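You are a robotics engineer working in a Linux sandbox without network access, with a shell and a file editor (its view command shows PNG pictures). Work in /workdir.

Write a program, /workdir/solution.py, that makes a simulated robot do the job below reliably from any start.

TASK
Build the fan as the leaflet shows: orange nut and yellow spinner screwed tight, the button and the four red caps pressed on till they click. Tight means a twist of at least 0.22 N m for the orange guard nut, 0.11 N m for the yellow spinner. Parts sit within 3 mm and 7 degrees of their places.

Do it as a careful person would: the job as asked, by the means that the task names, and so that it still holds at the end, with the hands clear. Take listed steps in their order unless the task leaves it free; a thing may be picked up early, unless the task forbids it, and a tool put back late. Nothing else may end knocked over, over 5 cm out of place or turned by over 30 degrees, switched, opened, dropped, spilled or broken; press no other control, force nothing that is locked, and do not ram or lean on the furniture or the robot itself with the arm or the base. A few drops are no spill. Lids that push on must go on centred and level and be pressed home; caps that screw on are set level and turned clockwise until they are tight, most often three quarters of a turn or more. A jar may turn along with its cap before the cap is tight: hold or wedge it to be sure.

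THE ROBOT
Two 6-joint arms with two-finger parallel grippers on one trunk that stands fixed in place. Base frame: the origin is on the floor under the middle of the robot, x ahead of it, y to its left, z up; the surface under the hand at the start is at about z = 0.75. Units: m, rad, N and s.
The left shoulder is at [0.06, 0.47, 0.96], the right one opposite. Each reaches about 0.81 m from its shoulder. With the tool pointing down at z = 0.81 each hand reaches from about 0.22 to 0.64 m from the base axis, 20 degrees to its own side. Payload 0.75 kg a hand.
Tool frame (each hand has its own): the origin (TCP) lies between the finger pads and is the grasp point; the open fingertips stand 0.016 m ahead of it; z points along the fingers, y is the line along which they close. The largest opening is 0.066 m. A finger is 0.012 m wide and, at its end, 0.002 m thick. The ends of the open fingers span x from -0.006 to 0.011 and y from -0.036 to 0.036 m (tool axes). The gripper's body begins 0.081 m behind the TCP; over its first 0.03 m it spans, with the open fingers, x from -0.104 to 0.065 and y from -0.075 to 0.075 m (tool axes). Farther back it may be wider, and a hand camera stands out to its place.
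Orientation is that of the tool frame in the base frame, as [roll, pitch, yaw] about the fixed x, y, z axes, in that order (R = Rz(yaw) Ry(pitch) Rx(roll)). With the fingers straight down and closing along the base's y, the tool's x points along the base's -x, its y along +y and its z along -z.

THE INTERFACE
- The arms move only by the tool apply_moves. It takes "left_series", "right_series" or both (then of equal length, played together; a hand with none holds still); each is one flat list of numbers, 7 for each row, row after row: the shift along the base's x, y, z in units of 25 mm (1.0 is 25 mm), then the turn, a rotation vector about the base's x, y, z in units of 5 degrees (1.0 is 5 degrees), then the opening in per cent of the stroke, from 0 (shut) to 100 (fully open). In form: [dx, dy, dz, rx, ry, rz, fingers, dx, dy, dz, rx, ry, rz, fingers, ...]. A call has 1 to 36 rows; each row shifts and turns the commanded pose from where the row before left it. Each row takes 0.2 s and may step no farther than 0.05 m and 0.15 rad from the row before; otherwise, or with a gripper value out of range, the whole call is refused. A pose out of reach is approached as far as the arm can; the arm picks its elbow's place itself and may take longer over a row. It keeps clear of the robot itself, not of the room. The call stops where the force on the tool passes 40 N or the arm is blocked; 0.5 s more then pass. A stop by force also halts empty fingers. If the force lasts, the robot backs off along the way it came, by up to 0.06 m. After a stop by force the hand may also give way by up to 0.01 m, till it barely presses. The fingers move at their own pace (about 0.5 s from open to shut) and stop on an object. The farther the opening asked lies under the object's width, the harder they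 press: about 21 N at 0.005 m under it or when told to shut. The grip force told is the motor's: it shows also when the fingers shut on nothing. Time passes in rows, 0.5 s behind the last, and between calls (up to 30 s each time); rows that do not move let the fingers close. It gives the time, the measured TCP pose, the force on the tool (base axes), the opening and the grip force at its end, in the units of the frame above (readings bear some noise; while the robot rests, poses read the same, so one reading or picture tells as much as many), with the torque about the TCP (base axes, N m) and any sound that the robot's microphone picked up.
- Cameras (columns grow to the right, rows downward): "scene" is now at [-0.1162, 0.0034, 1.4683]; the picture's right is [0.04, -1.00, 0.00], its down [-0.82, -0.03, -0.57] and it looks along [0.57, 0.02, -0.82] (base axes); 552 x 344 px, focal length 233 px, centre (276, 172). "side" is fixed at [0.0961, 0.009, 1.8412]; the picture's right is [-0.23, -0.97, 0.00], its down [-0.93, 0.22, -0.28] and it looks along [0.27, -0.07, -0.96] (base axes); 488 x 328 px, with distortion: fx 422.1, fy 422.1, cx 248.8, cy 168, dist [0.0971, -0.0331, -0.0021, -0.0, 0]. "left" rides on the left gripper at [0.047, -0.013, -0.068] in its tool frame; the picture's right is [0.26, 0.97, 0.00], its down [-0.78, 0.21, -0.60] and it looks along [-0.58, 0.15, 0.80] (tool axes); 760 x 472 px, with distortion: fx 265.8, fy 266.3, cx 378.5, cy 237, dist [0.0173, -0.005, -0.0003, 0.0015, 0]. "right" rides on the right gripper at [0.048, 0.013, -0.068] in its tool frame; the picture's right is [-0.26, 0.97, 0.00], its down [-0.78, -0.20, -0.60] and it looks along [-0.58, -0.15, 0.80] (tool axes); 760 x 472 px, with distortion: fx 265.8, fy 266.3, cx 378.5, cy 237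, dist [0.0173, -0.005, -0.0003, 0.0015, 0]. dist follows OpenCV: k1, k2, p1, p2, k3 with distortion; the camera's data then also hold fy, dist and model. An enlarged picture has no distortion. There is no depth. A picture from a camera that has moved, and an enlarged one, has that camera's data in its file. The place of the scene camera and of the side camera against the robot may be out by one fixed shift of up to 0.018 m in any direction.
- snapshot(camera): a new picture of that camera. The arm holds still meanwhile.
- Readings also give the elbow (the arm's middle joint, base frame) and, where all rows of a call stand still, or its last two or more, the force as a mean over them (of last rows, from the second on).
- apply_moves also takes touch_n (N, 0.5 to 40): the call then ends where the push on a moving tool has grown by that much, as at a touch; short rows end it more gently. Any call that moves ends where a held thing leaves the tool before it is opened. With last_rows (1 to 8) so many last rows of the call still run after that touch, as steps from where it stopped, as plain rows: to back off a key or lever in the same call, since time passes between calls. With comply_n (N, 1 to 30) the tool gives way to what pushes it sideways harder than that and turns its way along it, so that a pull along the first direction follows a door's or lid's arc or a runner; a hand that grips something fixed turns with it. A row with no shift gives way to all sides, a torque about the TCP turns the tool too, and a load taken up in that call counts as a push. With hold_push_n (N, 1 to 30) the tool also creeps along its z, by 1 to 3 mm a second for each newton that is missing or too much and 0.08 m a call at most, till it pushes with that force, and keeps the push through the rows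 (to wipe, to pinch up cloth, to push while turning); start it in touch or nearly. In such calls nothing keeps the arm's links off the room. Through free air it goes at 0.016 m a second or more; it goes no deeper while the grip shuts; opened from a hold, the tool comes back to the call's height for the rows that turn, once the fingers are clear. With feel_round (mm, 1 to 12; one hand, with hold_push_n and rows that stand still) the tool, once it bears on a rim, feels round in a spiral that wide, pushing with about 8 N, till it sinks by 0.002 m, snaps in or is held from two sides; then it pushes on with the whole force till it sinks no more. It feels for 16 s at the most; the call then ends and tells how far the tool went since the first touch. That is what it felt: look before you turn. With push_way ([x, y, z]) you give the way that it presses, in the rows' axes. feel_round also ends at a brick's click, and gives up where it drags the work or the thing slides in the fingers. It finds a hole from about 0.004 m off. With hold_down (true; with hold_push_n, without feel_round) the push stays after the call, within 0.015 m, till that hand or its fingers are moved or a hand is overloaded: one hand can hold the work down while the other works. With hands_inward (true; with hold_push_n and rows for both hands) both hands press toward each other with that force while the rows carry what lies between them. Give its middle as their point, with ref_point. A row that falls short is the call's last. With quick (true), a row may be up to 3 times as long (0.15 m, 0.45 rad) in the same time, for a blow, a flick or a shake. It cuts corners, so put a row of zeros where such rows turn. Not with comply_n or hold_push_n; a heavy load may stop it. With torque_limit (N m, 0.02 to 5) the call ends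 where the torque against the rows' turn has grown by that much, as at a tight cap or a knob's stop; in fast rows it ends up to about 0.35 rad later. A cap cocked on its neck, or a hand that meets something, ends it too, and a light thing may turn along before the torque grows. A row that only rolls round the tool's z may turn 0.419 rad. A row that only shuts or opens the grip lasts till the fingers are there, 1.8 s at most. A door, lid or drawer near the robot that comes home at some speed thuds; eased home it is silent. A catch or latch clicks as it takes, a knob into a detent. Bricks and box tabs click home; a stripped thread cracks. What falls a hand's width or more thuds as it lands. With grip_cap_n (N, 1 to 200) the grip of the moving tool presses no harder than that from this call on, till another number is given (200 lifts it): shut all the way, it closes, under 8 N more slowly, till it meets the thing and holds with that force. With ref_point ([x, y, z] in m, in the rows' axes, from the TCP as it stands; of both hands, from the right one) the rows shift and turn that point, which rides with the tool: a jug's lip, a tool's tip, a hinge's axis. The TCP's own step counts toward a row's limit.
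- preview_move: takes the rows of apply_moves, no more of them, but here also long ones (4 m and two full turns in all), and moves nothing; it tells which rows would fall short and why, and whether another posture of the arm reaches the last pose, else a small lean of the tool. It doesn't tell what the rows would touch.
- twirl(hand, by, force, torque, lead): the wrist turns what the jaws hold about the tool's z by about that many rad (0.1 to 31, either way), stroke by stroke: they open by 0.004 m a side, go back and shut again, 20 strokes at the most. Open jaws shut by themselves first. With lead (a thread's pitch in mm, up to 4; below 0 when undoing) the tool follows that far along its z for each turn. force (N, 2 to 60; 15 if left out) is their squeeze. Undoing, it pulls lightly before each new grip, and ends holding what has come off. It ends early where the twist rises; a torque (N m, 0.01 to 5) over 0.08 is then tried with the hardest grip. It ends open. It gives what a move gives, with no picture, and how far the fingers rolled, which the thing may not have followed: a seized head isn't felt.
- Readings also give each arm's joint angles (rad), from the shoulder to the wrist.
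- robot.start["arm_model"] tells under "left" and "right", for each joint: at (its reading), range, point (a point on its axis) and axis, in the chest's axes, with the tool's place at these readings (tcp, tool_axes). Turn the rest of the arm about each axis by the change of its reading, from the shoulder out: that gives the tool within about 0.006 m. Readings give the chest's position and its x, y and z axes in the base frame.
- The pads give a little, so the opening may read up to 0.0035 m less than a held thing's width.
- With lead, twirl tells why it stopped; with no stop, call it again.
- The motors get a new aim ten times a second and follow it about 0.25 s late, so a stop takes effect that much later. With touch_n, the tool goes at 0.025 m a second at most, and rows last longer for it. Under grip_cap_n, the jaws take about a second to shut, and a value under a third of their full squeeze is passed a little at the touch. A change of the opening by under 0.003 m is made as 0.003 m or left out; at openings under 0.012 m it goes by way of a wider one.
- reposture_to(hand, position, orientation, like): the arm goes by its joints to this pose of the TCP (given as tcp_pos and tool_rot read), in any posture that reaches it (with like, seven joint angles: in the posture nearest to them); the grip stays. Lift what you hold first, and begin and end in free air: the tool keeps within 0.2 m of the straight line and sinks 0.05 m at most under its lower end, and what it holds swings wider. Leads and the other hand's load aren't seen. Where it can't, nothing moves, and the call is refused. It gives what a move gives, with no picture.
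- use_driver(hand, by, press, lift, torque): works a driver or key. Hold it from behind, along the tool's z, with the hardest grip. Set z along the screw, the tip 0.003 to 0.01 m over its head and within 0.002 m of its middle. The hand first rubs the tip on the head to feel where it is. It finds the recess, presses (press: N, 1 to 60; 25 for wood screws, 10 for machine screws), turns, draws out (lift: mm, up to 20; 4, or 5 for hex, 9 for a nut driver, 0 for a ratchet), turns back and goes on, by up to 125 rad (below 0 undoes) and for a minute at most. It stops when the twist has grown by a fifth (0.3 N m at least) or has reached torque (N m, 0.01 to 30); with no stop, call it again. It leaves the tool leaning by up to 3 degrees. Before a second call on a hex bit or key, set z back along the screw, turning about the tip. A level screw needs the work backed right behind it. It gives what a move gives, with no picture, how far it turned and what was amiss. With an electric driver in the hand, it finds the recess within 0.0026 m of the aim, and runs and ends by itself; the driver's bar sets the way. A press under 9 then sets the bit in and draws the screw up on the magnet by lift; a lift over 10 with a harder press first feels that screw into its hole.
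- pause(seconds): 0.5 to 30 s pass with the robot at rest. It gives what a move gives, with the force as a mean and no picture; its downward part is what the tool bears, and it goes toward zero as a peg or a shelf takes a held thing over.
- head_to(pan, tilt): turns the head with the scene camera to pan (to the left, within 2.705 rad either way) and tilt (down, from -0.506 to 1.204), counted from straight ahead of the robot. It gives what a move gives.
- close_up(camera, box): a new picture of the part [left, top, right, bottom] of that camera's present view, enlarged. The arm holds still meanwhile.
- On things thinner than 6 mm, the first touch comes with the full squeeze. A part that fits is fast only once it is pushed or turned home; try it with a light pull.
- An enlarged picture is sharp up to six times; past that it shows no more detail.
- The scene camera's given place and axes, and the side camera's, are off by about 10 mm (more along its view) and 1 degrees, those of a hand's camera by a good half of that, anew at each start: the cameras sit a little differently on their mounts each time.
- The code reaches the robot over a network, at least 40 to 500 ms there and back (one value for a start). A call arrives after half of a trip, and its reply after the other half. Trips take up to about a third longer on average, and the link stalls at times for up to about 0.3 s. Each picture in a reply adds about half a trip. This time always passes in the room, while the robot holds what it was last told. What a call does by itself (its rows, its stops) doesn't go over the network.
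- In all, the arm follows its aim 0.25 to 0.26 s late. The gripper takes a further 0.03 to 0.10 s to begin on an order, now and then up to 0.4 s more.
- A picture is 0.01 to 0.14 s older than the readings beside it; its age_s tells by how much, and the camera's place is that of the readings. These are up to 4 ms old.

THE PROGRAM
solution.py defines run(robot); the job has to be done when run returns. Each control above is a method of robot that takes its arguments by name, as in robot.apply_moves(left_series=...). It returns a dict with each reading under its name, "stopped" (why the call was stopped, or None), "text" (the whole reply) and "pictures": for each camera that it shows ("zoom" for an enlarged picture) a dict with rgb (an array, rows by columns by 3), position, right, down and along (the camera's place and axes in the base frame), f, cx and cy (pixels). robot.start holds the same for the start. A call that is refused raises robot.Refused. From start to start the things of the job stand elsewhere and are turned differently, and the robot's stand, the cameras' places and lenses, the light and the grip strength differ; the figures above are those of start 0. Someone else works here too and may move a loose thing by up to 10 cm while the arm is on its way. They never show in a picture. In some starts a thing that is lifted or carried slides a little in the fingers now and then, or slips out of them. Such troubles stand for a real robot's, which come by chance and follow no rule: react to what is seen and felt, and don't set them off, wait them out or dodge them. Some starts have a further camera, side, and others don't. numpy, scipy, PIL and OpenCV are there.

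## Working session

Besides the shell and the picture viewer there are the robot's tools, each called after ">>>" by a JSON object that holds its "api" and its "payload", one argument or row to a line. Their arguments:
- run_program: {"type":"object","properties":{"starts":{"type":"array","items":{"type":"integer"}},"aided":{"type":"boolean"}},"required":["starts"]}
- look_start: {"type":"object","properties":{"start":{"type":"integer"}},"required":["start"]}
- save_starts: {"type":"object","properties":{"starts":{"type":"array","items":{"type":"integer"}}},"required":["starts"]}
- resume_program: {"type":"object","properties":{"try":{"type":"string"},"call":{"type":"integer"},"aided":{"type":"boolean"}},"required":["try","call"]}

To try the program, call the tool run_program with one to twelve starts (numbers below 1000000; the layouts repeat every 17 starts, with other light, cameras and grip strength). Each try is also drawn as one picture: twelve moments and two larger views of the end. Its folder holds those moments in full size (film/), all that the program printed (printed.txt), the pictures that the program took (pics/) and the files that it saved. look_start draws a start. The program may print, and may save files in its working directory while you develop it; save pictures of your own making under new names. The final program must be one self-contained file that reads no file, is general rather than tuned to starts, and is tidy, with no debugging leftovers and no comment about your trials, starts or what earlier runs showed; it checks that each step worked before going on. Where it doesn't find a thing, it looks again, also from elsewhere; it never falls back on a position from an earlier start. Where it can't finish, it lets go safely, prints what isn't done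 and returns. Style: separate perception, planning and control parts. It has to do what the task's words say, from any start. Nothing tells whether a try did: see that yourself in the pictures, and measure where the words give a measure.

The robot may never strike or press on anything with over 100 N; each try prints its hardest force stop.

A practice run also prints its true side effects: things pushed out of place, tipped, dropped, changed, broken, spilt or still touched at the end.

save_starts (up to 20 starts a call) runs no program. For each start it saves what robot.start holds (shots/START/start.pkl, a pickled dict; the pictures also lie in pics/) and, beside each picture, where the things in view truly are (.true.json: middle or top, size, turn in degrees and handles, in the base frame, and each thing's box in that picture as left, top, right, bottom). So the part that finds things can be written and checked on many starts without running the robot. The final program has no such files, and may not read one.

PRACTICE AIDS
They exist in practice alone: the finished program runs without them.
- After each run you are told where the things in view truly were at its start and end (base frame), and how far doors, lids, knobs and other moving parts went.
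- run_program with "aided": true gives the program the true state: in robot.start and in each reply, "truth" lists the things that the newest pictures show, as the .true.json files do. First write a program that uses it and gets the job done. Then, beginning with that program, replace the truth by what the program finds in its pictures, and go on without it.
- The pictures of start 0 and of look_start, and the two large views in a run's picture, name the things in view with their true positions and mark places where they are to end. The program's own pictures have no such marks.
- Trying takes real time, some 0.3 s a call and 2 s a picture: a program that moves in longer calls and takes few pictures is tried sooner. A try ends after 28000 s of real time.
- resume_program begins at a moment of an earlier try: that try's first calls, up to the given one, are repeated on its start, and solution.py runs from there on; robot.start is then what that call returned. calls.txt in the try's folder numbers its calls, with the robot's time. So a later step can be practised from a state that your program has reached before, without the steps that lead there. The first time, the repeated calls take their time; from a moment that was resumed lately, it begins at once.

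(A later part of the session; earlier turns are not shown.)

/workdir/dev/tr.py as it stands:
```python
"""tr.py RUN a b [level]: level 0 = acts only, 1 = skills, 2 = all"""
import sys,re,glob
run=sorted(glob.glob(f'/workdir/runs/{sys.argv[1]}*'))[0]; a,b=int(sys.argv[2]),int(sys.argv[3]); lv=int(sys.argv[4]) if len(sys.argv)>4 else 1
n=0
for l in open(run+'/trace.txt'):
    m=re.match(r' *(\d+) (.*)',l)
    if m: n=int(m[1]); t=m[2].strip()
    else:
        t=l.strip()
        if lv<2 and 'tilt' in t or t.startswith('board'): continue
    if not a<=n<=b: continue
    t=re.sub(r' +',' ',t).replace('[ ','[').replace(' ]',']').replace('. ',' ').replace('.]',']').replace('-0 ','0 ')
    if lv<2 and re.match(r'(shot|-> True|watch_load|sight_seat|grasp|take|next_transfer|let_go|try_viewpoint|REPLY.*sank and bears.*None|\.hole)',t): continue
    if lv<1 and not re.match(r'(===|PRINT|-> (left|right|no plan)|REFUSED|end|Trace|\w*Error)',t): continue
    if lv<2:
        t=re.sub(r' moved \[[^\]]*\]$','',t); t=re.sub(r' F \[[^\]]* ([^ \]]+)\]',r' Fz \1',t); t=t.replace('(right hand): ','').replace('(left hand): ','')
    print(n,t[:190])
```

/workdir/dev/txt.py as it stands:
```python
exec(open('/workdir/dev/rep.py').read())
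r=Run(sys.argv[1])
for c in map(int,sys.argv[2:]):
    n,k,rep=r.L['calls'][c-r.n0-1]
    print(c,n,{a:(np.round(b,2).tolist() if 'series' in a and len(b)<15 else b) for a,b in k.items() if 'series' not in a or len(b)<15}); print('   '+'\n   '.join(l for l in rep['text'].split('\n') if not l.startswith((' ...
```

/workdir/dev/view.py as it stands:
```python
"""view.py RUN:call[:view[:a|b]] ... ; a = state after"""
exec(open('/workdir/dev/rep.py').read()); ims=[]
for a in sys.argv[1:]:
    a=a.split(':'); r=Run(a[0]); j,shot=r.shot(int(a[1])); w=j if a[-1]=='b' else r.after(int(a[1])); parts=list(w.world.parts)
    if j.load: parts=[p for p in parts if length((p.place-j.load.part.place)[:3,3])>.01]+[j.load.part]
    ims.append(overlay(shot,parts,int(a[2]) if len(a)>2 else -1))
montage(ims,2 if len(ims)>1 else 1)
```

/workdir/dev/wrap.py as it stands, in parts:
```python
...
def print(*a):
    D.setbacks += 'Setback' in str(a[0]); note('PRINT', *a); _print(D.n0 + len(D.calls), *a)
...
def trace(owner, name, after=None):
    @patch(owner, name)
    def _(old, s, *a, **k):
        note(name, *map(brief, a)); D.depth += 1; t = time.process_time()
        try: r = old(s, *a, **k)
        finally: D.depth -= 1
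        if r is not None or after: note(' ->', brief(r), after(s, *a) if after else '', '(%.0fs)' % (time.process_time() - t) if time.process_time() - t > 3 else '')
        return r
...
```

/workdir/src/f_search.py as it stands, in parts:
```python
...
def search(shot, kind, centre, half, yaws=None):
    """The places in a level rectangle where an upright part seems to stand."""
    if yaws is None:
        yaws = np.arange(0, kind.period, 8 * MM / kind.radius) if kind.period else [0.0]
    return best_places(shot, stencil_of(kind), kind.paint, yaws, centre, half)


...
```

```bash
cd /workdir; python dev/tr.py 073_start83 60 112 2 | cut -c1-200; python dev/txt.py 073_start83 97 101 102 | cut -c1-600; ls runs/073_start83/pics | sed -n 1,200p | tr '\n' ' ' | cut -c1-2500
```

```text
63 shot 24 scene 4
63  0.80/671 rear guard [502.9 408.2 756.5] tilt 0.2 yaw 86.3 err [3 3.3 -1.1] tilt 0 yaw 176.0 moved [0 -0.2 0.3 0 0 -0.1]
63  0.95/671 propeller [373.5 217.6 757] tilt 0.1 yaw -1.7 err [3.5 2.7 -0] tilt 0 moved [-0.2 0 -0.1 0 0 -0]
63  0.60/490 front guard [535 -255.9 757.8] tilt 0.1 yaw 13.7 err [4.9 2.1 0.8] tilt 0 yaw 14.0 moved [0.3 -0.2 0.3 0 -0.1 0]
63  0.88/289 foot [490 63.1 756.5] tilt 0.2 yaw 180.0 err [4.8 1.8 -0.4] tilt 0 moved [0.2 0.2 -0.5 0.2 0.1 -0.1]
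63 .s 0.88/144 nut [573.8 -90.5 756.6] tilt 0.8 yaw -0.0 err [4.9 2.5 -0.3] tilt 0
63 .s 0.96/100 spinner [363.2 -55.1 757.3] tilt 0.0 yaw 0.0 err [4.2 1.9 -0.2] tilt 0
63 .s 0.91/39 cap [336.4 -344.2 757.2] tilt 0.0 yaw -0.0 err [0.4 4.8 7.2] tilt 0
63 .s 1.00/71 cap [381.8 -195.4 757.3] tilt 0.1 yaw 0.0 err [4.8 1.6 0.3] tilt 0
63 .s 1.00/40 cap [381.1 -279.6 757.2] tilt 0.1 yaw 0.0 err [5.1 1.4 0.2] tilt 0
63 .s 1.00/40 cap [295.6 80.2 757.1] tilt 0.2 yaw -0.0 err [3.7 2.2 0.1] tilt 0
63 .s 1.00/52 button [299.5 -253.1 757.3] tilt 0.0 yaw -0.0 err [4.5 0.9 -0.2] tilt 0
63 ->
63 foot [490 63.1 756.5] tilt 0.2 yaw 180.0 err [4.8 1.8 -0.4] tilt 0
63 rear guard [502.9 408.3 756.2] tilt 0.2 yaw 86.3 err [3 3.4 -1.4] tilt 0 yaw 176.0
63 propeller [373.7 217.7 757.1] tilt 0.1 yaw -1.7 err [3.7 2.7 0.1] tilt 0
63 front guard [534.6 -255.7 757.4] tilt 0.1 yaw 13.7 err [4.6 2.3 0.4] tilt 0 yaw 14.0
63 nut [573.8 -90.5 756.6] tilt 0.8 yaw -0.0 err [4.9 2.5 -0.3] tilt 0
63 spinner [363.2 -55.1 757.3] tilt 0.0 yaw 0.0 err [4.2 1.9 -0.2] tilt 0
63 cap [336.4 -344.2 757.2] tilt 0.0 yaw -0.0 err [0.4 4.8 7.2] tilt 0
63 cap [381.8 -195.4 757.3] tilt 0.1 yaw 0.0 err [4.8 1.6 0.3] tilt 0
63 cap [381.1 -279.6 757.2] tilt 0.1 yaw 0.0 err [5.1 1.4 0.2] tilt 0
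63 cap [295.6 80.2 757.1] tilt 0.2 yaw -0.0 err [3.7 2.2 0.1] tilt 0
63 button [299.5 -253.1 757.3] tilt 0.0 yaw -0.0 err [4.5 0.9 -0.2] tilt 0
63 next_transfer
63 plan_station
63 -> [377.5 -45.6 757] (90s)
63 -> right button [299.5 -253.1 757.3] tilt 0.0 yaw -0.0 err [4.5 0.9 -0.2] tilt 0 tilt 15 cost 0.5 step 0 (90s)
63 take right button [299.5 -253.1 757.3] tilt 0.0 yaw -0.0 err [4.5 0.9 -0.2] tilt 0 tilt 15 cost 0.5 step 0
63 grasp right button [299.5 -253.1 757.3] tilt 0.0 yaw -0.0 err [4.5 0.9 -0.2] tilt 0 tilt 15 cost 0.5 step 0
66 shot 25 right 2
66 .s 0.97/288 button [299.6 -251.4 757.7] tilt 0.1 yaw -0.0 err [4.6 2.6 0.2] tilt 0
66 .hole 0.03
76 creep left -4.5 miss [2 0.7 4.3] turn [0.4 -0.2 -0.1] F [-3.9 -3.4 2.5]
77 shut 20.7 moved [-0.3 1.3 0.3]
77 -> True
79 watch_load
81 shot 26 right 2
81  0.61/201 button [297.9 -252.8 803.7] tilt 0.5 yaw 0.5 err [4.9 3.3 0.2] tilt 0 moved [0.6 -0.5 1.1 0.1 -0.6 0.2]
81  0.52/175 button [300 -254.5 808.3] tilt 7.8 yaw 6.1 err [8 1 4.7] tilt 0 moved [2.7 -2.2 5.8 4.2 6.5 5.5]
81  0.61/201 button [297.9 -252.8 803.8] tilt 0.2 yaw 1.2 err [4.9 3.2 0.3] tilt 0 moved [3 -1.9 1.5 -9.5 -17.8 1]
81  0.62/203 button [297.9 -252.8 803.7] tilt 0.7 yaw 1.0 err [4.8 3.3 0.2] tilt 0 moved [-1.6 0.7 -0.1 9.8 16.6 0.5]
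81 -> held [8.2 0.1 16.6] [-15.5 0.6 -55.1] o 20.7
81 -> True
81 bring_home button
82 sight_seat button
82 watch_load
84 shot 27 right 2
84  0.97/249 button [388.8 62.7 818.7] tilt 0.7 yaw -80.5 err [4.9 2.7 0.2] tilt 1 moved [0.1 0.1 -0.2 0.2 0 -0.5]
84 -> held [8.1 0.1 16.8] [-15.3 0.5 -55.2] o 20.7
84 ->
84  0.86/185 foot [489.8 63.7 756.8] tilt 0.8 yaw -179.8 err [5.3 3.5 0] tilt 0 moved [-0.2 0.6 -0.2 -0.6 0.5 0.2]
85 insert button [0 0 0]
89 creep left -0.2 miss [1 0.2 0.2] turn [0.1 0.2 0.2] F [2.2 3.2 1.2]
89 sight_seat button
89 watch_load
91 shot 28 right 2
91  1.00/252 button [389.4 64 799.6] tilt 0.8 yaw -94.8 err [4.5 3.1 1.1] tilt 0 moved [-0.1 -0.1 0 0 -0.1 0.2]
91 -> held [8.2 0.1 16.7] [-15.2 0.6 -55.2] o 20.7
91 ->
91  0.77/221 foot [489.7 63.5 758.6] tilt 0.4 yaw -180.0 err [4.3 1.9 1.5] tilt 0 moved [-0.1 -0.3 1.6 0.4 -0.1 -0.2]
96 creep left -0.7 miss [-0.2 0.8 0.7] turn [0.8 -0.4 -0.1] F [1.6 2.8 2.1]
97 REPLY 2 (right hand): it sank and bears again, or is held from two sides; None
97 push 14 0.4 {'feel_round': 4.0} moved [0.7 2.8 -8.2 0.9 -0.4 0] F [-2.7 -4.6 1.7] ['[0.0003, 0.0021, -0.0061]']
98 sight_seat button
98 watch_load
100 shot 29 right 2
100  0.97/269 button [389.6 63 783.5] tilt 21.0 yaw -92.7 err [5.3 3.5 -0.5] tilt 22 moved [-1.6 -2.8 1.4 -18.1 11.4 0.5]
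100 -> held [10.8 -0.1 14.5] [-34.3 1.5 -45.9] o 20.7
100 ->
100  0.78/230 foot [489.9 63.7 757.6] tilt 0.3 yaw -179.8 err [4.9 2.5 0.7] tilt 0 moved [0.2 0.3 0.6 0.1 0.2 0.2]
100 -> True
101 push 16 2.4 {} moved [3.8 5.8 -2.3 1.7 -1.2 0.1] F [-4.6 -6.9 16.1] []
102 push 20 2.4 {} moved [2.2 3.4 0 1 -0.6 -0.1] F [-6.9 -12.1 20.9] []
102 let_go right 0.0330
106 === act 1 cpu 105 wall 707
106 height_on_seat button
108 shot 30 right 2
108  0.76/299 foot [489.7 63.5 758] tilt 0.5 yaw 179.9 err [4.3 0.9 0.9] tilt 0 moved [-0.2 -0.2 1 0.5 -0.1 -0.3]
108  0.23/88 button [390.2 66 787.9] tilt 2.6 yaw -179.2 err [-0.5 -3.7 4.4] tilt 35 moved [0.5 2.5 7.4 -2.1 2.1 1.8]
112 shot 31 left 2
112  0.73/300 foot [490 63.6 758.5] tilt 0.3 yaw 180.0 err [4.8 2.1 1.5] tilt 0 moved [0.3 0.1 1.5 -0.3 0 0.1]
112  0.46/87 button [393.2 65.6 769.2] tilt 8.7 yaw -174.9 err [3.1 -3.5 -14.4] tilt 35 moved [3.1 1.8 -12 -5.3 6.7 6.2]
112 PRINT Setback: the button is not on its seat.
112 recover
112 === act 2 cpu 106 wall 716
112 survey
97 apply_moves {'right_series': [0.0, 0.0, 0.0, 0.0, 0.0, 0.0, 0.0, 0.0, 0.0, 0.0, 0.0, 0.0, 0.0, 0.0], 'hold_push_n': 14, 'push_way': [-0.0, -0.0, -1.0], 'feel_round': 4.0}
   time_s: 226.2
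   left_tcp_pos: [0.2767, 0.4925, 1.0415]
   left_tool_rot: [-3.089, 0.002, -3.138]
   left_ft_force: [-0.3, -0.2, 0.1]
   left_mean force: [-0.06, 0.05, 0.09]
   left_torque: [0.01, -0.01, 0.02]
   left_opening: 0.03
   left_finger_force: 0.1
   left_joint angles: [-0.152, -0.463, 0.0, 2.08, 0.052, 1.531, -0.15]
   left_elbow: [-0.0198, 0.4581, 1.2551]
   right_tcp_pos: [0.3897, 0.064, 0.7977]
   right_tool_rot: [-3.105, 0.251, -2.135]
   right_ft_force: [-2.7, -4.6, 1.7]
   right_mean force: [-0.99, -0.54, 10.34]
   right_torque: [0.14, 0.02, 0.05]
   right_opening: 0.0207
   right_finger_force: 32.1
   right_joint angles: [1.031, 1.023, 0.0, 0.798, -0.049, 1.072, 0.047]
   right_elbow: [0.2072, -0.2239, 1.0649]
   right joints allow a turn about the tool's z of: [2.967, -2.967]
   the right tool went since the first touch: [0.0003, 0.0021, -0.0061]
   stopped in row 2 (right hand): it sank and bears again, or is held from two sides; the commanded pose is now the measured one
101 apply_moves {'hold_push_n': 16, 'push_way': [-0.0, -0.0, -1.0]}
   time_s: 231.6
   left_tcp_pos: [0.2767, 0.4925, 1.0415]
   left_tool_rot: [-3.089, 0.002, -3.138]
   left_ft_force: [-0.2, 0.1, 0.4]
   left_mean force: [0.0, 0.16, 0.04]
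   left_torque: [-0.01, -0.02, -0.02]
   left_opening: 0.03
   left_finger_force: 0.1
   left_joint angles: [-0.152, -0.463, 0.0, 2.08, 0.052, 1.531, -0.15]
   left_elbow: [-0.0198, 0.4581, 1.2551]
   right_tcp_pos: [0.3931, 0.0697, 0.7956]
   right_tool_rot: [-3.103, 0.286, -2.131]
   right_ft_force: [-4.6, -6.9, 16.1]
   right_mean force: [-4.45, -7.0, 12.56]
   right_torque: [-0.35, 0.17, 0.03]
   right_opening: 0.0196
   right_finger_force: 32.3
   right_joint angles: [1.031, 1.03, 0.0, 0.798, -0.052, 1.03, 0.047]
   right_elbow: [0.2079, -0.223, 1.063]
   right joints allow a turn about the tool's z of: [2.967, -2.967]
102 apply_moves {'hold_push_n': 20, 'push_way': [-0.0, -0.0, -1.0]}
   time_s: 234.8
   left_tcp_pos: [0.2767, 0.4925, 1.0415]
   left_tool_rot: [-3.089, 0.002, -3.138]
   left_ft_force: [-0.3, 0.1, 0.3]
   left_mean force: [-0.01, 0.06, 0.03]
   left_torque: [-0.01, 0.03, 0.01]
   left_opening: 0.03
   left_finger_force: 0.0
   left_joint angles: [-0.152, -0.463, 0.0, 2.08, 0.052, 1.531, -0.15]
   left_elbow: [-0.0198, 0.4581, 1.2551]
   right_tcp_pos: [0.3952, 0.0732, 0.7955]
   right_tool_rot: [-3.103, 0.307, -2.133]
   right_ft_force: [-6.9, -12.1, 20.9]
   right_mean force: [-6.15, -10.23, 19.41]
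   right_torque: [-0.31, 0.08, -0.03]
   right_opening: 0.0196
   right_finger_force: 32.0
   right_joint angles: [1.031, 1.033, 0.0, 0.798, -0.052, 1.007, 0.049]
   right_elbow: [0.2079, -0.223, 1.063]
   right joints allow a turn about the tool's z of: [2.967, -2.967]
000_left.json 000_left.png 000_right.json 000_right.png 000_scene.json 000_scene.png 000_side.json 000_side.png 008_scene.json 008_scene.png 009_scene.json 009_scene.png 010_scene.json 010_scene.png 011_zoom.json 011_zoom.png 012_zoom.json 012_zoom.png 013_zoom.json 013_zoom.png 016_left.json 016_left.png 017_left.json 017_left.png 020_left.json 020_left.png 023_left.json 023_left.png 026_left.json 026_left.png 028_left.json 028_left.png 031_left.json 031_left.png 033_left.json 033_left.png 037_left.json 037_left.png 040_left.json 040_left.png 042_left.json 042_left.png 043_zoom.json 043_zoom.png 048_right.json 048_right.png 049_right.json 049_right.png 052_right.json 052_right.png 055_right.json 055_right.png 057_right.json 057_right.png 060_right.json 060_right.png 063_right.json 063_right.png 065_right.json 065_right.png 069_right.json 069_right.png 071_right.json 071_right.png 074_right.json 074_right.png 075_zoom.json 075_zoom.png 078_scene.json 078_scene.png 079_zoom.json 079_zoom.png 080_zoom.json 080_zoom.png 081_zoom.json 081_zoom.png 084_right.json 084_right.png 085_zoom.json 085_zoom.png 100_right.json 100_right.png 101_zoom.json 101_zoom.png 104_right.json 104_right.png 105_zoom.json 105_zoom.png 111_right.json 111_right.png 112_zoom.json 112_zoom.png 121_right.json 121_right.png 122_zoom.json 122_zoom.png 130_right.json 130_right.png 131_zoom.json 131_zoom.png 135_left.json 135_left.png 136_zoom.json 136_zoom.png 138_scene.json 138_scene.png 139_zoom.json 139_zoom.png 140_zoom.json 140_zoom.png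 141_zoom.json 141_zoom.png 143_right.json 143_right.png 145_right.json 145_right.png 149_left.json 149_left.png 151_left.json 151_left.png 155_right.json 155_right.png 157_right.json 157_right.png 161_left.json 161_left.png 164_right.json 164_right.png 165_zoom.json 165_zoom.png 168_scene.json 168_scene.png 169_zoom.json 169_zoom.png 170_zoom.json 170_zoom.png 171_zoom.json 171_zoom.png 173_right.json 173_right.png 175_right.json 175_right.png 179_left.json 179_left.png 181_left.json 181_left.png 184_right.json 184_right.png 186_right.json 186_right.png 187_zoom.json 187_zoom.png 190_scene.json 190_scene.png 191_zoom.json 191_zoom.png 192_zoom.json 192_zoom.png 193_zoom.json 193_zoom.png 195_right.json 195_right.png 197_right.json 197_right.png 200_left.json 200_left.png 203_left.json 203_left.png 206_right.json 206_right.png 208_right.json 208_right.png 209_zoom.json 209_zoom.png 212_scene.json 212_scene.png 213_zoom.json 213_zoom.png 214_zoom.json 214
```

```bash
cd /workdir; python dev/view.py 073_start83:91 073_start83:100 073_start83:108 073_start83:112
```

```text
(no output)
```

View /workdir/tmp/m.png

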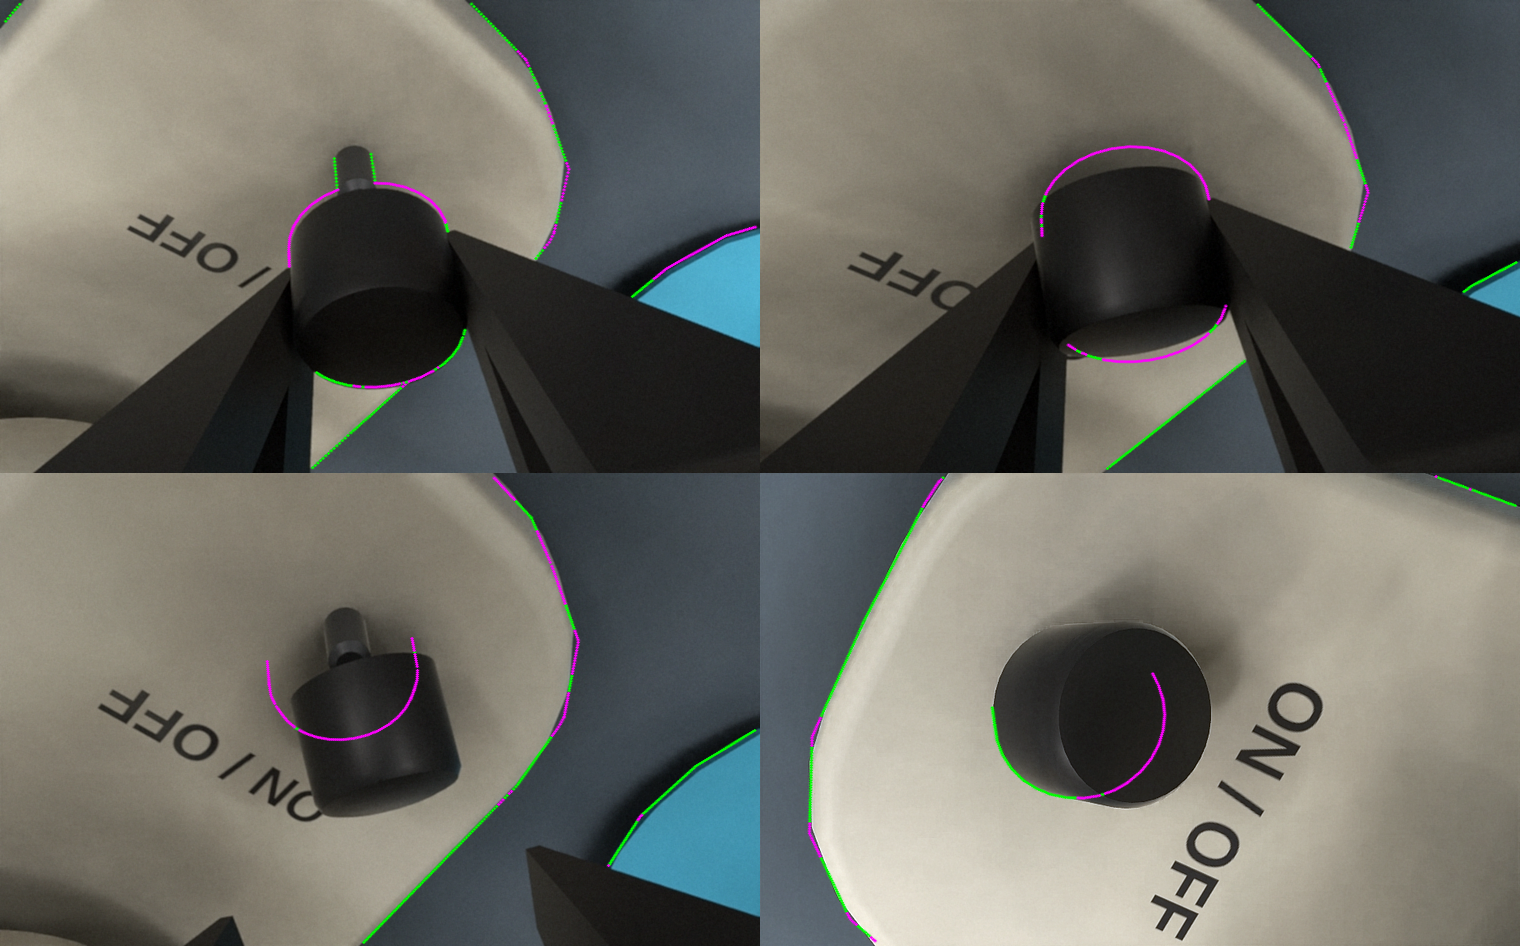

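```bash
cd /workdir; python dev/tr.py 073_start83 134 160 2 | cut -c1-200 | grep -v "^... .s" | head -90; python dev/tr.py 073_start93 80 110 1 | cut -c1-200
```

```text
134 shot 39 left 1
134 ->
134 foot [490.3 63.4 756.3] tilt 0.2 yaw 180.0 err [5.2 1.1 -0.7] tilt 0
134 rear guard [502.9 408.3 756.2] tilt 0.2 yaw 86.3 err [3 3.4 -1.4] tilt 0 yaw 176.0
134 propeller [373.7 217.7 757.1] tilt 0.1 yaw -1.7 err [3.7 2.7 0.1] tilt 0
134 front guard [534.6 -255.7 757.4] tilt 0.1 yaw 13.7 err [4.6 2.3 0.4] tilt 0 yaw 14.0
134 nut [573.8 -90.5 756.6] tilt 0.8 yaw -0.0 err [4.9 2.5 -0.3] tilt 0
134 spinner [363.2 -55.1 757.3] tilt 0.0 yaw 0.0 err [4.2 1.9 -0.2] tilt 0
134 cap [336.4 -344.2 757.2] tilt 0.0 yaw -0.0 err [0.4 4.8 7.2] tilt 0
134 cap [381.8 -195.4 757.3] tilt 0.1 yaw 0.0 err [4.8 1.6 0.3] tilt 0
134 cap [381.1 -279.6 757.2] tilt 0.1 yaw 0.0 err [5.1 1.4 0.2] tilt 0
134 cap [295.6 80.2 757.1] tilt 0.2 yaw -0.0 err [3.7 2.2 0.1] tilt 0
134 button [681.4 -31.3 761.5] tilt 90.4 yaw -104.6 err [292.5 -93.1 -30.6] tilt 35
138 shot 40 right 2
138  0.36/122 button [683.1 -30.7 759.6] tilt 68.5 yaw 96.4 err [288.3 -93.8 -29.3] tilt 35 moved [1.7 0.6 -1.9 23.2 -5.8 40.8]
138 PRINT Setback: the button is not where it was.
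138 recover
138 === act 3 cpu 112 wall 773
138 survey
143 shot 41 scene 4
143  0.80/712 rear guard [503 408.3 756.5] tilt 0.2 yaw 86.2 err [3 3.4 -1.1] tilt 0 yaw 176.0 moved [0 0 0.3 -0.1 0 -0.1]
143  0.94/654 propeller [373.7 217.8 756.9] tilt 0.2 yaw -1.8 err [3.7 2.9 -0.1] tilt 0 moved [0 0.2 -0.2 -0.1 -0.1 -0]
143  0.61/492 front guard [534.9 -255.8 757.8] tilt 0.2 yaw 13.8 err [5 2.3 0.8] tilt 0 yaw 14.0 moved [0.3 -0.1 0.4 0 0 0]
143  0.89/141 nut [574.1 -90.4 756.3] tilt 1.7 yaw -0.0 err [5.3 2.6 -0.6] tilt 0 moved [0.3 0.1 -0.3 -0.2 0.9 -0]
143  0.94/96 spinner [363.3 -54.9 757.4] tilt 0.4 yaw -0.1 err [4.2 2.1 -0.1] tilt 0 moved [0.1 0.1 0.1 -0.3 -0.3 -0.1]
143  0.98/41 cap [336.4 -344.1 757.2] tilt 0.2 yaw -0.0 err [0.4 4.9 7.2] tilt 0 moved [0.1 0 0 0 -0.2 -0]
143  1.00/69 cap [381.9 -195.1 757.3] tilt 0.2 yaw -0.0 err [4.9 1.8 0.3] tilt 0 moved [0.1 0.2 0 0.1 0 -0]
143  1.00/40 cap [381.2 -279.4 757.3] tilt 0.3 yaw 0.0 err [5.2 1.5 0.3] tilt 0 moved [0.1 0.1 0 0.2 0 0]
143  1.00/40 cap [295.7 80.4 757.2] tilt 0.5 yaw -0.0 err [3.7 2.3 0.2] tilt 0 moved [0 0.2 0.1 0.1 0.4 -0]
143  0.86/303 foot [490.3 63.3 756.2] tilt 0.2 yaw 179.9 err [5.2 1.1 -0.7] tilt 0 moved [0 0 -0.8 0.2 0.2 -0]
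143 try_viewpoint right [329.4 -311.1 1000]
144 -> True
145 shot 42 right 1
145 try_viewpoint right [356 -143.7 1000]
146 -> True
147 shot 43 right 1
147 try_viewpoint left [340.4 247.1 1000]
149 -> True
150 shot 44 left 1
150 try_viewpoint left [315.2 398 1000]
151 -> True
152 shot 45 left 1
152 try_viewpoint right [466.2 -338.7 1000]
154 -> True
155 shot 46 right 1
155 ->
155 foot [490.3 63.3 756.2] tilt 0.2 yaw 179.9 err [5.2 1.1 -0.7] tilt 0
155 rear guard [502.9 408.3 756.2] tilt 0.2 yaw 86.3 err [3 3.4 -1.4] tilt 0 yaw 176.0
155 propeller [373.7 217.7 757.1] tilt 0.1 yaw -1.7 err [3.7 2.7 0.1] tilt 0
155 front guard [534.6 -255.7 757.4] tilt 0.1 yaw 13.7 err [4.6 2.3 0.4] tilt 0 yaw 14.0
155 nut [573.8 -90.5 756.6] tilt 0.8 yaw -0.0 err [4.9 2.5 -0.3] tilt 0
155 spinner [363.2 -55.1 757.3] tilt 0.0 yaw 0.0 err [4.2 1.9 -0.2] tilt 0
155 cap [336.4 -344.2 757.2] tilt 0.0 yaw -0.0 err [0.4 4.8 7.2] tilt 0
155 cap [381.8 -195.4 757.3] tilt 0.1 yaw 0.0 err [4.8 1.6 0.3] tilt 0
155 cap [381.1 -279.6 757.2] tilt 0.1 yaw 0.0 err [5.1 1.4 0.2] tilt 0
155 cap [295.6 80.2 757.1] tilt 0.2 yaw -0.0 err [3.7 2.2 0.1] tilt 0
155 button [361 175 768.6] tilt 89.9 yaw -120.3 err [-36.9 100 -23.4] tilt 35
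158 shot 47 right 2
158  0.14/42 button [363.5 173.4 771.4] tilt 92.1 yaw 24.1 err [-34.5 98.6 -21] tilt 35 moved [2.5 -1.7 2.7 1 -2 -1.8]
158 PRINT Setback: the button is not where it was.
158 recover
158 === act 4 cpu 118 wall 818
158 survey
80  1.00/274 button [493.6 12.3 819.8] tilt 1.1 yaw -34.5 err [8.8 -0.7 0.3] tilt 1
80 -> held [9.3 0.3 22.2] [-22.2 -0.4 -52.8] o 20.6
80 ->
80  0.88/306 foot [594.4 10 758.1] tilt 0.6 yaw -180.0 err [10.5 -2.7 1.3] tilt 0
81 insert button [0 0 0]
85 creep left -0.0 miss [0.4 0.5 0] turn [0.9 -0.1 -0.3] Fz 1.7
87  0.99/268 button [494.5 10.4 800.2] tilt 0.4 yaw -29.6 err [9.5 -0.6 0.7] tilt 0
87 -> held [9.3 0.2 22.3] [-22 -0.4 -52.9] o 20.6
87 ->
87  0.81/248 foot [594.4 10 758.9] tilt 0.2 yaw -180.0 err [10.2 -1.8 1.9] tilt 0
91 creep left -0.9 miss [0.9 0.2 0.9] turn [-0.5 0 0] Fz 3.4
92 push 14 0.4 {'feel_round': 4.0} moved [3 1.7 -8.4 0.8 -1.1 -0.1] Fz 2.2 ['[0.0022, 0.0011, -0.0058]']
95  1.00/309 button [494.6 9.9 782.7] tilt 19.7 yaw -31.7 err [9.6 -0.1 -0.3] tilt 21
95 -> held [12.4 0.2 19.8] [-39.8 -0.5 -41.3] o 20.6
95 ->
95  0.77/246 foot [594.8 10 757.7] tilt 0.5 yaw -179.9 err [10.1 -2.5 0.9] tilt 0
96 push 16 2.4 {} moved [7.9 8.8 -3.2 2.7 -2.6 0.3] Fz 13.3 []
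97 push 20 2.4 {} moved [3 2.8 -4.6 0.7 -0.8 0.1] Fz 23 []
101 === act 1 cpu 70 wall 473
101 height_on_seat button
103  0.86/430 foot [594.8 10 758.3] tilt 0.4 yaw 179.9 err [9.4 -2.5 1.2] tilt 0
103  0.12/30 button [494.7 10.3 775] tilt 0.7 yaw 178.8 err [-1.4 -12.8 -6.5] tilt 85
107  0.71/328 foot [596 10.9 757.4] tilt 0.4 yaw -179.7 err [10.7 -1.8 0.4] tilt 0
107  0.02/8 button [496.6 10.8 779.2] tilt 0.9 yaw 178.6 err [0.7 -12.2 -2.3] tilt 85
107 PRINT Setback: the button is not on its seat.
107 recover
107 === act 2 cpu 70 wall 484
107 survey
```

```bash
cd /workdir; cat src/k_arm.py
```

```text
# ======================================================================================
# Control: the arms
# ======================================================================================

READING_NOISE = np.repeat([0.07 * MM, 1.2e-3], 3)
JOINT_NOISE = 0.5e-3
ROW_UNITS = np.repeat([25 * MM, 5 * DEG], 3)
ROW_TIME, MOST_ROWS = 0.2, 36


class Setback(Exception):
    """Something did not go as planned; the caller may look again and retry."""


class Link:
    """Passes calls to the robot, keeps its newest readings and counts the clicks that it hears."""

    def __init__(self, robot):
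        self.robot, self.readings, self.clicks = robot, robot.start, 0

    def call(self, name, **arguments):
        try:
            reply = getattr(self.robot, name)(**arguments)
        except self.robot.Refused as refusal:
            raise Setback(f"{name} was refused: {refusal}") from None
        if "left_tcp_pos" in reply:
            self.readings = reply
        self.clicks += any(sound in str(reply.get("heard")) for sound in ("snap", "click"))
        return reply


class Arm:
    """Moves one hand. Poses given to it and by it are true ones: the readings with their errors taken out."""

    def __init__(self, link, side):
        self.link, self.side = link, side
        self.chain = Chain(link.readings, side)
        self.lens = Lens(inverse(self.read_tool()) @ View(link.readings["pictures"][side]).told, self.chain)
        self.fingers = self.opening
        self.lose_aim()

    def reading(self, name):
        return self.link.readings[f"{self.side}_{name}"]

    def read_tool(self):
        return pose(self.reading("tcp_pos"), Rotation.from_euler("xyz", self.reading("tool_rot")).as_matrix())

    def read_angles(self):
        """The joint readings, made finer by the tool's readings."""
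        coarse = self.chain.signs * np.array(self.reading("joint angles"))[Chain.MOVING]
        slope = self.chain.jacobian(coarse) / READING_NOISE[:, None]
        miss = difference(self.read_tool(), self.chain.forward(coarse)) / READING_NOISE
        return coarse + np.linalg.solve(slope.T @ slope + np.eye(6) / JOINT_NOISE ** 2, slope.T @ miss)

    @property
    def angles(self):
        return self.read_angles() + self.chain.errors

    @property
    def tool(self):
        return self.chain.forward(self.angles)

    @property
    def opening(self):
        return self.reading("opening")

    @property
    def twist(self):
        """The torque against a clockwise turn of the hand, with the wrist's friction in it."""
        return -float(self.read_tool()[:3, 2] @ self.reading("torque"))

    def resistance(self, way):
        """The force against a move along a way, with the joints' friction in it."""
        return -float(way @ self.reading("ft_force"))

    @property
    def drift(self):
        """How far the hand will stray outwards on its way down, until the elbow has overcome its friction."""
        torque = -self.chain.jacobian(self.angles, -self.chain.hand * UP)[:3, 2] @ self.reading("ft_force")
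        return np.clip(1.5 - 1.4 * torque, 0, 3.5) * MM * level(self.angles[0])

    def lose_aim(self):
        """Falls back on an estimate of the aimed pose, which the robot has set by itself."""
        self.lead = np.zeros(6)         # how far each joint's aim is ahead to overcome friction
        self.sag = self.chain.sag(self.angles)
        self.aim, self.aim_known = self.chain.forward(self.read_angles() + self.sag), False

    def learn_aim(self):
        """Sets the aimed pose outright, so that it is known exactly."""
        if not self.aim_known:
            with contextlib.suppress(Setback):
                self.link.call("reposture_to", hand=self.side, position=self.aim[:3, 3].tolist(),
                               orientation=Rotation.from_matrix(self.aim[:3, :3]).as_euler("xyz").tolist(),
                               like=list(self.reading("joint angles")))
                self.aim_known = True

    def play(self, steps, **options):
        percent = float(np.clip(100 * self.fingers / FULL_OPENING, 0, 100))
        series = [float(x) for step in steps for x in (*(step / ROW_UNITS), percent)]
        return self.link.call("apply_moves", **{self.side + "_series": series}, **options)

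    def send(self, steps, **options):
        """Plays steps of the aimed pose, one to a row."""
        reply = self.play(steps, **options)
        for step in steps:
            self.aim = nudged(self.aim, step)
        stopped = reply["stopped"] or ("out of reach" if "out of reach" in reply["text"] and np.any(steps) else None)
        if stopped:
            self.chain.failed.append(self.chain.forward(self.chain.solve(self.aim) + self.chain.errors - self.sag))
            self.lose_aim()
            raise Setback(f"the {self.side} arm stopped: {stopped}")

    def push(self, force, seconds=1.6, **options):
        """Goes straight down until the hand bears on something with a force."""
        self.play([np.zeros(6)] * round(seconds / ROW_TIME), hold_push_n=force, push_way=(-UP).tolist(), **options)
        self.lose_aim()

    def feel_in(self, force, radius=4 * MM):
        """Goes down onto a rim, feels round for the way in and then pushes on with a force."""
        self.push(force, 2 * ROW_TIME, feel_round=radius / MM)

    def shift_aim(self, step):
        count = int(np.ceil(max(length(step[:3]) / 0.01, length(step[3:]) / 0.05, 1e-3)))
        self.send([step / count] * count)

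    def take_up(self, change, angles):
        slack = self.chain.slack(angles)
        self.lead = np.clip(self.lead + change, -slack, slack)

    def follow(self, path):
        """Runs through joint angles, one set to a row, leading each joint by its friction."""
        for first in range(0, len(path), MOST_ROWS):
            previous, aims = self.angles, [self.chain.solve(self.aim)]
            self.sag = aims[0] - self.read_angles() - self.lead
            for angles in map(self.chain.confined, path[first:first + MOST_ROWS]):
                self.take_up(4 * (angles - previous), angles)
                self.sag = self.sag + self.chain.sag(angles) - self.chain.sag(previous)
                aims.append(angles - self.chain.errors + self.sag + self.lead)
                previous = angles
            poses = [self.chain.forward(aim) for aim in aims]
            self.send([difference(b, a) for a, b in zip(poses, poses[1:])])

    def move(self, target, speed=0.5):
        self.follow(line(self.chain, self.angles, target, speed))

    def roll_steps(self, angle):
        count = int(np.ceil(abs(angle) / 0.4))
        return [np.r_[0, 0, 0, self.aim[:3, 2] * angle / count]] * count

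    def roll(self, angle):
        """Turns the last joint alone."""
        self.send(self.roll_steps(angle))

    def spin(self, angle, torque):
        """Rolls until the twist has grown by a torque. Tells whether the whole angle was made."""
        if self.play(self.roll_steps(angle), torque_limit=torque)["stopped"]:
            self.lose_aim()
            return False
        self.aim = self.aim @ pose(rotation=rot_z(angle))
        return True

    def nudge(self, step):
        """Shifts the aimed pose by a small step, whatever the hand has reached."""
        before = self.angles
        asked = self.chain.solve(nudged(self.tool, step)) - before
        self.shift_aim(step)
        self.take_up(asked - (self.angles - before), before)

    def miss(self, target, point=np.zeros(3)):
        """How far a point that rides with the tool is from where a target pose would have it."""
        return apply(target, point) - apply(self.tool, point)

    def creep(self, target, point=np.zeros(3), way=-UP, press=10 * MM, onward=False):
        """Steps along a way to a pose, keeping a point that rides with the tool on its line.

        It ends early where the hand bears on something and has fallen behind its aim by press. Gives the distance
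        that is left. Turns are kept small, since they move the point unless all joints follow. If the hand is to go
        onward from there, its drift is allowed for.
        """
        behind, trims = 0.0, 0
        while True:
            tool, miss = self.tool, self.miss(target, point) - onward * self.drift
            here, left = apply(tool, point), miss @ way
            aside, there = miss - left * way, left < 0.8 * MM
            if there and (length(aside) < 1.2 * MM or trims == 3):
                return left
            if behind > np.interp(self.resistance(way), [5.9, 6, 12, 14], [2 * press, press, press, 2 * MM]):
                return left
            forward = 0.0 if there else np.clip(0.6 * left, 1.2 * MM, 4 * MM)
            turn = difference(target, tool)[3:]
            turn = np.clip(turn / 2, -0.35 * DEG, 0.35 * DEG) * (np.abs(turn) > np.array([0.7, 0.7, 0.15]) * DEG)
            turn[:2] *= left > 4 * MM
            self.nudge(np.r_[forward * way + 0.6 * aside - np.cross(turn, here - tool[:3, 3]), turn])
            behind, trims = max(0.0, behind + forward - (apply(self.tool, point) - here) @ way), trims + there

    def approach(self, target, point=np.zeros(3), way=-UP):
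        """Comes to a pose along a way, the last part of it in small steps. Gives the distance that is left."""
        for distance in (36 * MM, 12 * MM):
            if self.miss(target, point) @ way > distance + 6 * MM:
                self.move(shifted(target, -distance * way))
        return self.creep(target, point, way)

    def shuffle(self, axes, reach=6 * MM):
        """Works the aim to and fro along two level axes, so that a part that rests on an edge drops into place."""
        beats = [1, 1, -1, -1, -1, -1, 1, 1]
        self.send([np.r_[axes[:3, k] * beat * reach / 2, 0, 0, 0] for k in (0, 1, 0) for beat in beats])

    def ease(self):
        """Takes the push and the lead off the joints, so that the hand rests where it is."""
        if self.aim_known:
            self.lead = np.zeros(6)
            self.shift_aim(difference(self.chain.forward(self.read_angles() + self.sag), self.aim))
        else:
            self.lose_aim()
            self.learn_aim()

    def open_to(self, opening):
        self.fingers = opening
        self.send([np.zeros(6)] * 2)

    def shut(self):
        self.open_to(0.0)

    def holds(self, kind):
        return -5 * MM < self.opening - GRIPS[kind].width < 3 * MM and self.opening > 1 * MM
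```

```bash
cd /workdir; cat > dev/btn.py <<'EOF'
import sys,glob,re
kind=sys.argv[1]
for g in sys.argv[2:]:
  for d in sorted(glob.glob('/workdir/runs/'+g)):
    try: L=open(d+'/trace.txt').read().split('\n')
    except: continue
    i=0
    while i<len(L):
        if re.search(r'insert '+kind,L[i]):
            j=i+1; rec=[]
            while j<len(L) and not re.search(r'let_go|PRINT|insert |=== act',L[j]):
                rec.append(L[j]); j+=1
            held=[re.search(r'held (\[.*?\]) (\[.*?\])',x) for x in rec if '-> held' in x]
            creep=[re.search(r'miss (\[.*?\])',x).group(1) for x in rec if 'creep left' in x]
            push=[re.search(r'push (\d+).*moved (\[.*?\]).*',x) for x in rec if re.search(r' push \d',x)]
            til=[x.split()[-1] if False else re.findall(r'tilt (\d+)(?: moved|$)',x) for x in rec if re.search(r'\d '+kind+r' \[',x)]
            snd=[x for x in rec if 'snap' in x or 'click' in x]
            print(d.split('/')[-1],L[i].split()[0],' '.join(h.group(1)+h.group(2) for h in held),'| miss',creep[-1:] ,'|',' '.join(p.group(1)+p.group(2) for p in push),'| tilt',[t[-1] for t in til if t][-1:], 'click'*bool(snd))
            i=j
        else: i+=1
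EOF
python dev/btn.py button '07[23]_*' '069_*' '068_*' | cut -c1-250
```

```text
072_start71 81  | miss ['[1.  0.6 0. ]'] | 14[ 0.5  0.1 -9.6 -0.1 -0.2 -0.3] | tilt ['3'] click
072_start72 232  | miss ['[-0.4  1.2  2. ]'] | 14[-0.1  1.4 -6.4  0.7 -0.5 -0.3] | tilt ['0'] click
072_start73 88  | miss ['[0.5 0.5 1.7]'] | 14[ 1.1  1.7 -8.1  0.9 -0.7  0.1] 16[ 3.   3.5 -5.5  1.1 -0.9  0.1] 20[ 0.7  0.6 -1.   0.1 -0.2  0.1] | tilt ['12'] click
072_start74 81  | miss ['[ 1.1 -0.4  0.7]'] | 14[ 0.9 -0.1 -8.5  0.2 -0.4  0.3] | tilt ['1'] click
072_start75 237  | miss ['[ 0.6  0.9 -0.3]'] | 14[ 0.7  1.2 -9.4  0.2 -0.3 -0.2] | tilt ['0'] click
072_start76 81  | miss ['[ 1.  -0.   2.7]'] | 14[ 2.4  1.2 -7.6  0.7 -0.6 -0.7] 16[ 2.   1.8 -2.1  0.7 -0.8  0.1] 20[ 2.   2.3 -4.1  0.7 -0.6  0.1] | tilt ['13'] 
072_start77 76  | miss ['[1.8 1.4 0.1]'] | 14[ 1.5  1.3 -7.7  0.3 -0.2 -0.2] | tilt ['0'] click
072_start78 81  | miss ['[ 0.2 -0.3  1.1]'] | 14[ 0.3 -0.9 -7.6 -0.3 -0.5 -0.2] | tilt ['1'] click
072_start79 180  | miss ['[ 0.3  0.2 -0.6]'] | 14[ 0.4  0.  -9.6  0.1 -0.2 -0. ] | tilt ['1'] click
072_start80 85  | miss ['[ 0.4 -0.7  1. ]'] | 14[-0.9 -0.4 -8.9 -0.1  0.   0.2] | tilt ['0'] click
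072_start81 83  | miss ['[-0.3 -0.2 -0.8]'] | 14[ -0.7  -0.7 -10.8   0.   -0.1   0. ] | tilt ['1'] click
072_start82 82  | miss ['[ 0.9 -0.8  0.9]'] | 14[ 0.1 -1.  -9.8  0.1 -0.7  0.2] | tilt ['1'] click
073_start83 85  | miss ['[-0.2  0.8  0.7]'] | 14[ 0.7  2.8 -8.2  0.9 -0.4  0. ] 16[ 3.8  5.8 -2.3  1.7 -1.2  0.1] 20[ 2.2  3.4  0.   1.  -0.6 -0.1] | tilt ['22'] 
073_start84 85  | miss ['[-0.5 -0.9  0.6]'] | 14[  0.3  -1.  -10.9  -0.6  -0.4  -0. ] | tilt ['1'] click
073_start85 88  | miss ['[-1.1  3.1  1. ]'] | 14[ -0.1   1.8 -10.    0.3  -0.3   0.4] | tilt ['1'] click
073_start86 176  | miss ['[ 0.9 -0.   0.3]'] | 14[ 0.2 -0.6 -8.8 -0.3 -0.2  0.1] | tilt ['1'] click
073_start87 91  | miss ['[ 0.8 -0.1 -0.6]'] | 14[  0.4  -0.5 -10.8   0.   -0.3  -0.3] | tilt ['1'] click
073_start88 81  | miss ['[-0.6 -0.6 -0.1]'] | 14[ -0.3  -1.  -10.   -0.2  -0.2   0.2] | tilt ['0'] click
073_start89 229  | miss ['[1.5 0.4 0.5]'] | 14[ 0.6  1.2 -8.1  0.4 -0.1 -0. ] | tilt ['1'] click
073_start90 85  | miss ['[-1.4  1.1  0.8]'] | 14[-2.7 -0.8 -9.   1.8 -1.2  0.3] | tilt ['1'] click
073_start91 85  | miss ['[0.1 0.6 1.3]'] | 14[ -0.7   0.3 -11.3  -0.1  -0.3   0.1] | tilt ['1'] click
073_start92 180  | miss ['[0.6 0.4 0.6]'] | 14[ 0.6 -0.  -7.7  0.4 -0.1 -0.2] 16[ 2.5  2.7 -1.2  1.  -0.8 -0.2] 20[ 1.1  1.5 -2.2  0.5 -0.3 -0.1] | tilt ['10'] click
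073_start93 81  | miss ['[0.9 0.2 0.9]'] | 14[ 3.   1.7 -8.4  0.8 -1.1 -0.1] 16[ 7.9  8.8 -3.2  2.7 -2.6  0.3] 20[ 3.   2.8 -4.6  0.7 -0.8  0.1] | tilt ['21'] 
073_start93 345  | miss ['[ 1.  -0.8  2. ]'] | 14[ 0.4 -0.3 -7.5 -0.2  0.   0.1] | tilt ['0'] click
073_start94 81  | miss ['[2.3 1.2 2.1]'] | 14[ 1.7  0.2 -8.   0.2 -0.2  0.1] | tilt ['1'] click
069_start59 81  | miss ['[ 0.5  0.9 -0.5]'] | 14[  0.5   0.9 -11.1   0.4  -0.4  -0.1] | tilt ['1'] click
069_start60 86  | miss ['[0.1 1.3 0.8]'] | 14[-1.8 -3.  -7.1  2.5 -1.8  0.3] 16[ 1.   1.1 -0.6  0.3 -0.2  0. ] 20[ 0.2  0.4 -0.   0.1 -0.1  0. ] | tilt ['5'] 
069_start61 85  | miss ['[0.9 0.6 0.2]'] | 14[ -0.3   0.8 -10.    0.1   0.   -0.2] | tilt ['0'] click
069_start62 200  | miss ['[-0.3  1.   0.8]'] | 14[-1.2  2.6 -9.2  0.4 -0.8  0.2] | tilt ['1'] click
069_start63 85  | miss ['[-0.2 -1.5  0.4]'] | 14[-0.4 -1.5 -8.9 -0.4 -0.4 -0.3] | tilt ['0'] click
069_start64 102  | miss ['[ 0.3 -0.1 -0.2]'] | 14[  0.3  -0.4 -11.6  -0.1  -0.6   0.1] | tilt ['1'] click
069_start65 82  | miss ['[ 0.3 -0.4  0.2]'] | 14[-0.1 -0.8 -9.4  0.1 -0.4  0.4] | tilt ['1'] click
069_start66 81  | miss ['[ 0.1  0.3 -0.1]'] | 14[ -0.2   0.5 -11.2   0.3   0.   -0.1] | tilt ['1'] click
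069_start67 82  | miss ['[ 1.1 -1.   1.3]'] | 14[ 1.2 -0.3 -8.4 -0.3 -0.3  0.2] | tilt ['1'] click
069_start68 87  | miss ['[1.6 2.2 0.7]'] | 14[ 1.   2.3 -8.8  0.4 -0.5 -0. ] | tilt ['2'] click
069_start69 211  | miss ['[ 1.5 -0.5  0.8]'] | 14[ 1.7 -0.5 -8.2 -0.7 -0.2  0. ] | tilt ['1'] click
069_start70 86  | miss ['[ 0.6 -2.5  1.2]'] | 14[ 0.3 -2.8 -8.7 -0.1 -0.3 -0.5] | tilt ['1'] click
068_start47 92  | miss ['[ 1.8 -1.7  0.6]'] | 14[ 1.5 -2.5 -9.2 -0.5 -0.1 -0.5] | tilt ['1'] click
068_start48 87  | miss ['[0.7 0.  1. ]'] | 14[ 0.5 -1.1 -9.  -0.3 -0.4 -0.1] | tilt ['1'] click
068_start49 81  | miss ['[-0.4  2.1  0.8]'] | 14[-0.2  2.  -9.2  0.3 -0.2 -0. ] | tilt ['0'] click
068_start50 88  | miss ['[ 0.8 -0.9  1.5]'] | 14[ 0.8 -1.3 -9.2 -0.5 -0.3  0. ] | tilt ['1'] click
068_start51 83  | miss ['[0.7 0.2 0.5]'] | 14[ 0.9  0.5 -8.7  0.  -0.5  0.3] | tilt ['1'] click
068_start52 207  | miss ['[-0.6 -0.9  0.7]'] | 14[-0.2 -1.1 -7.5 -0.7 -0.4  0.1] | tilt ['0'] click
068_start53 87  | miss ['[ 2.5 -0.9  0.6]'] | 14[  2.2  -0.6 -10.2   0.1  -0.5   0.1] | tilt ['1'] click
068_start54 83  | miss ['[ 0.2 -0.2  0.5]'] | 14[-0.2  0.1 -9.   0.2  0.2 -0.1] | tilt ['2'] click
068_start55 221  | miss ['[ 1.9 -0.2  0.9]'] | 14[ 2.1 -0.3 -8.6 -0.5 -0.1  0.2] | tilt ['1'] click
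068_start56 120  | miss ['[0.8 0.5 0.5]'] | 14[ 0.9  0.7 -8.7  0.6 -0.7 -0.3] 16[ 0.9  1.7 -1.3  0.6 -0.3  0. ] | tilt ['6'] click
068_start57 84  | miss ['[-0.3  0.1  0. ]'] | 14[-1.2  0.3 -9.8  0.1 -0.3 -0.2] | tilt ['0'] click
068_start58 180  | miss ['[2.1 2.2 3.3]'] | 14[ 1.2  1.1 -5.6  0.4 -0.4 -0. ] | tilt ['1'] click
```

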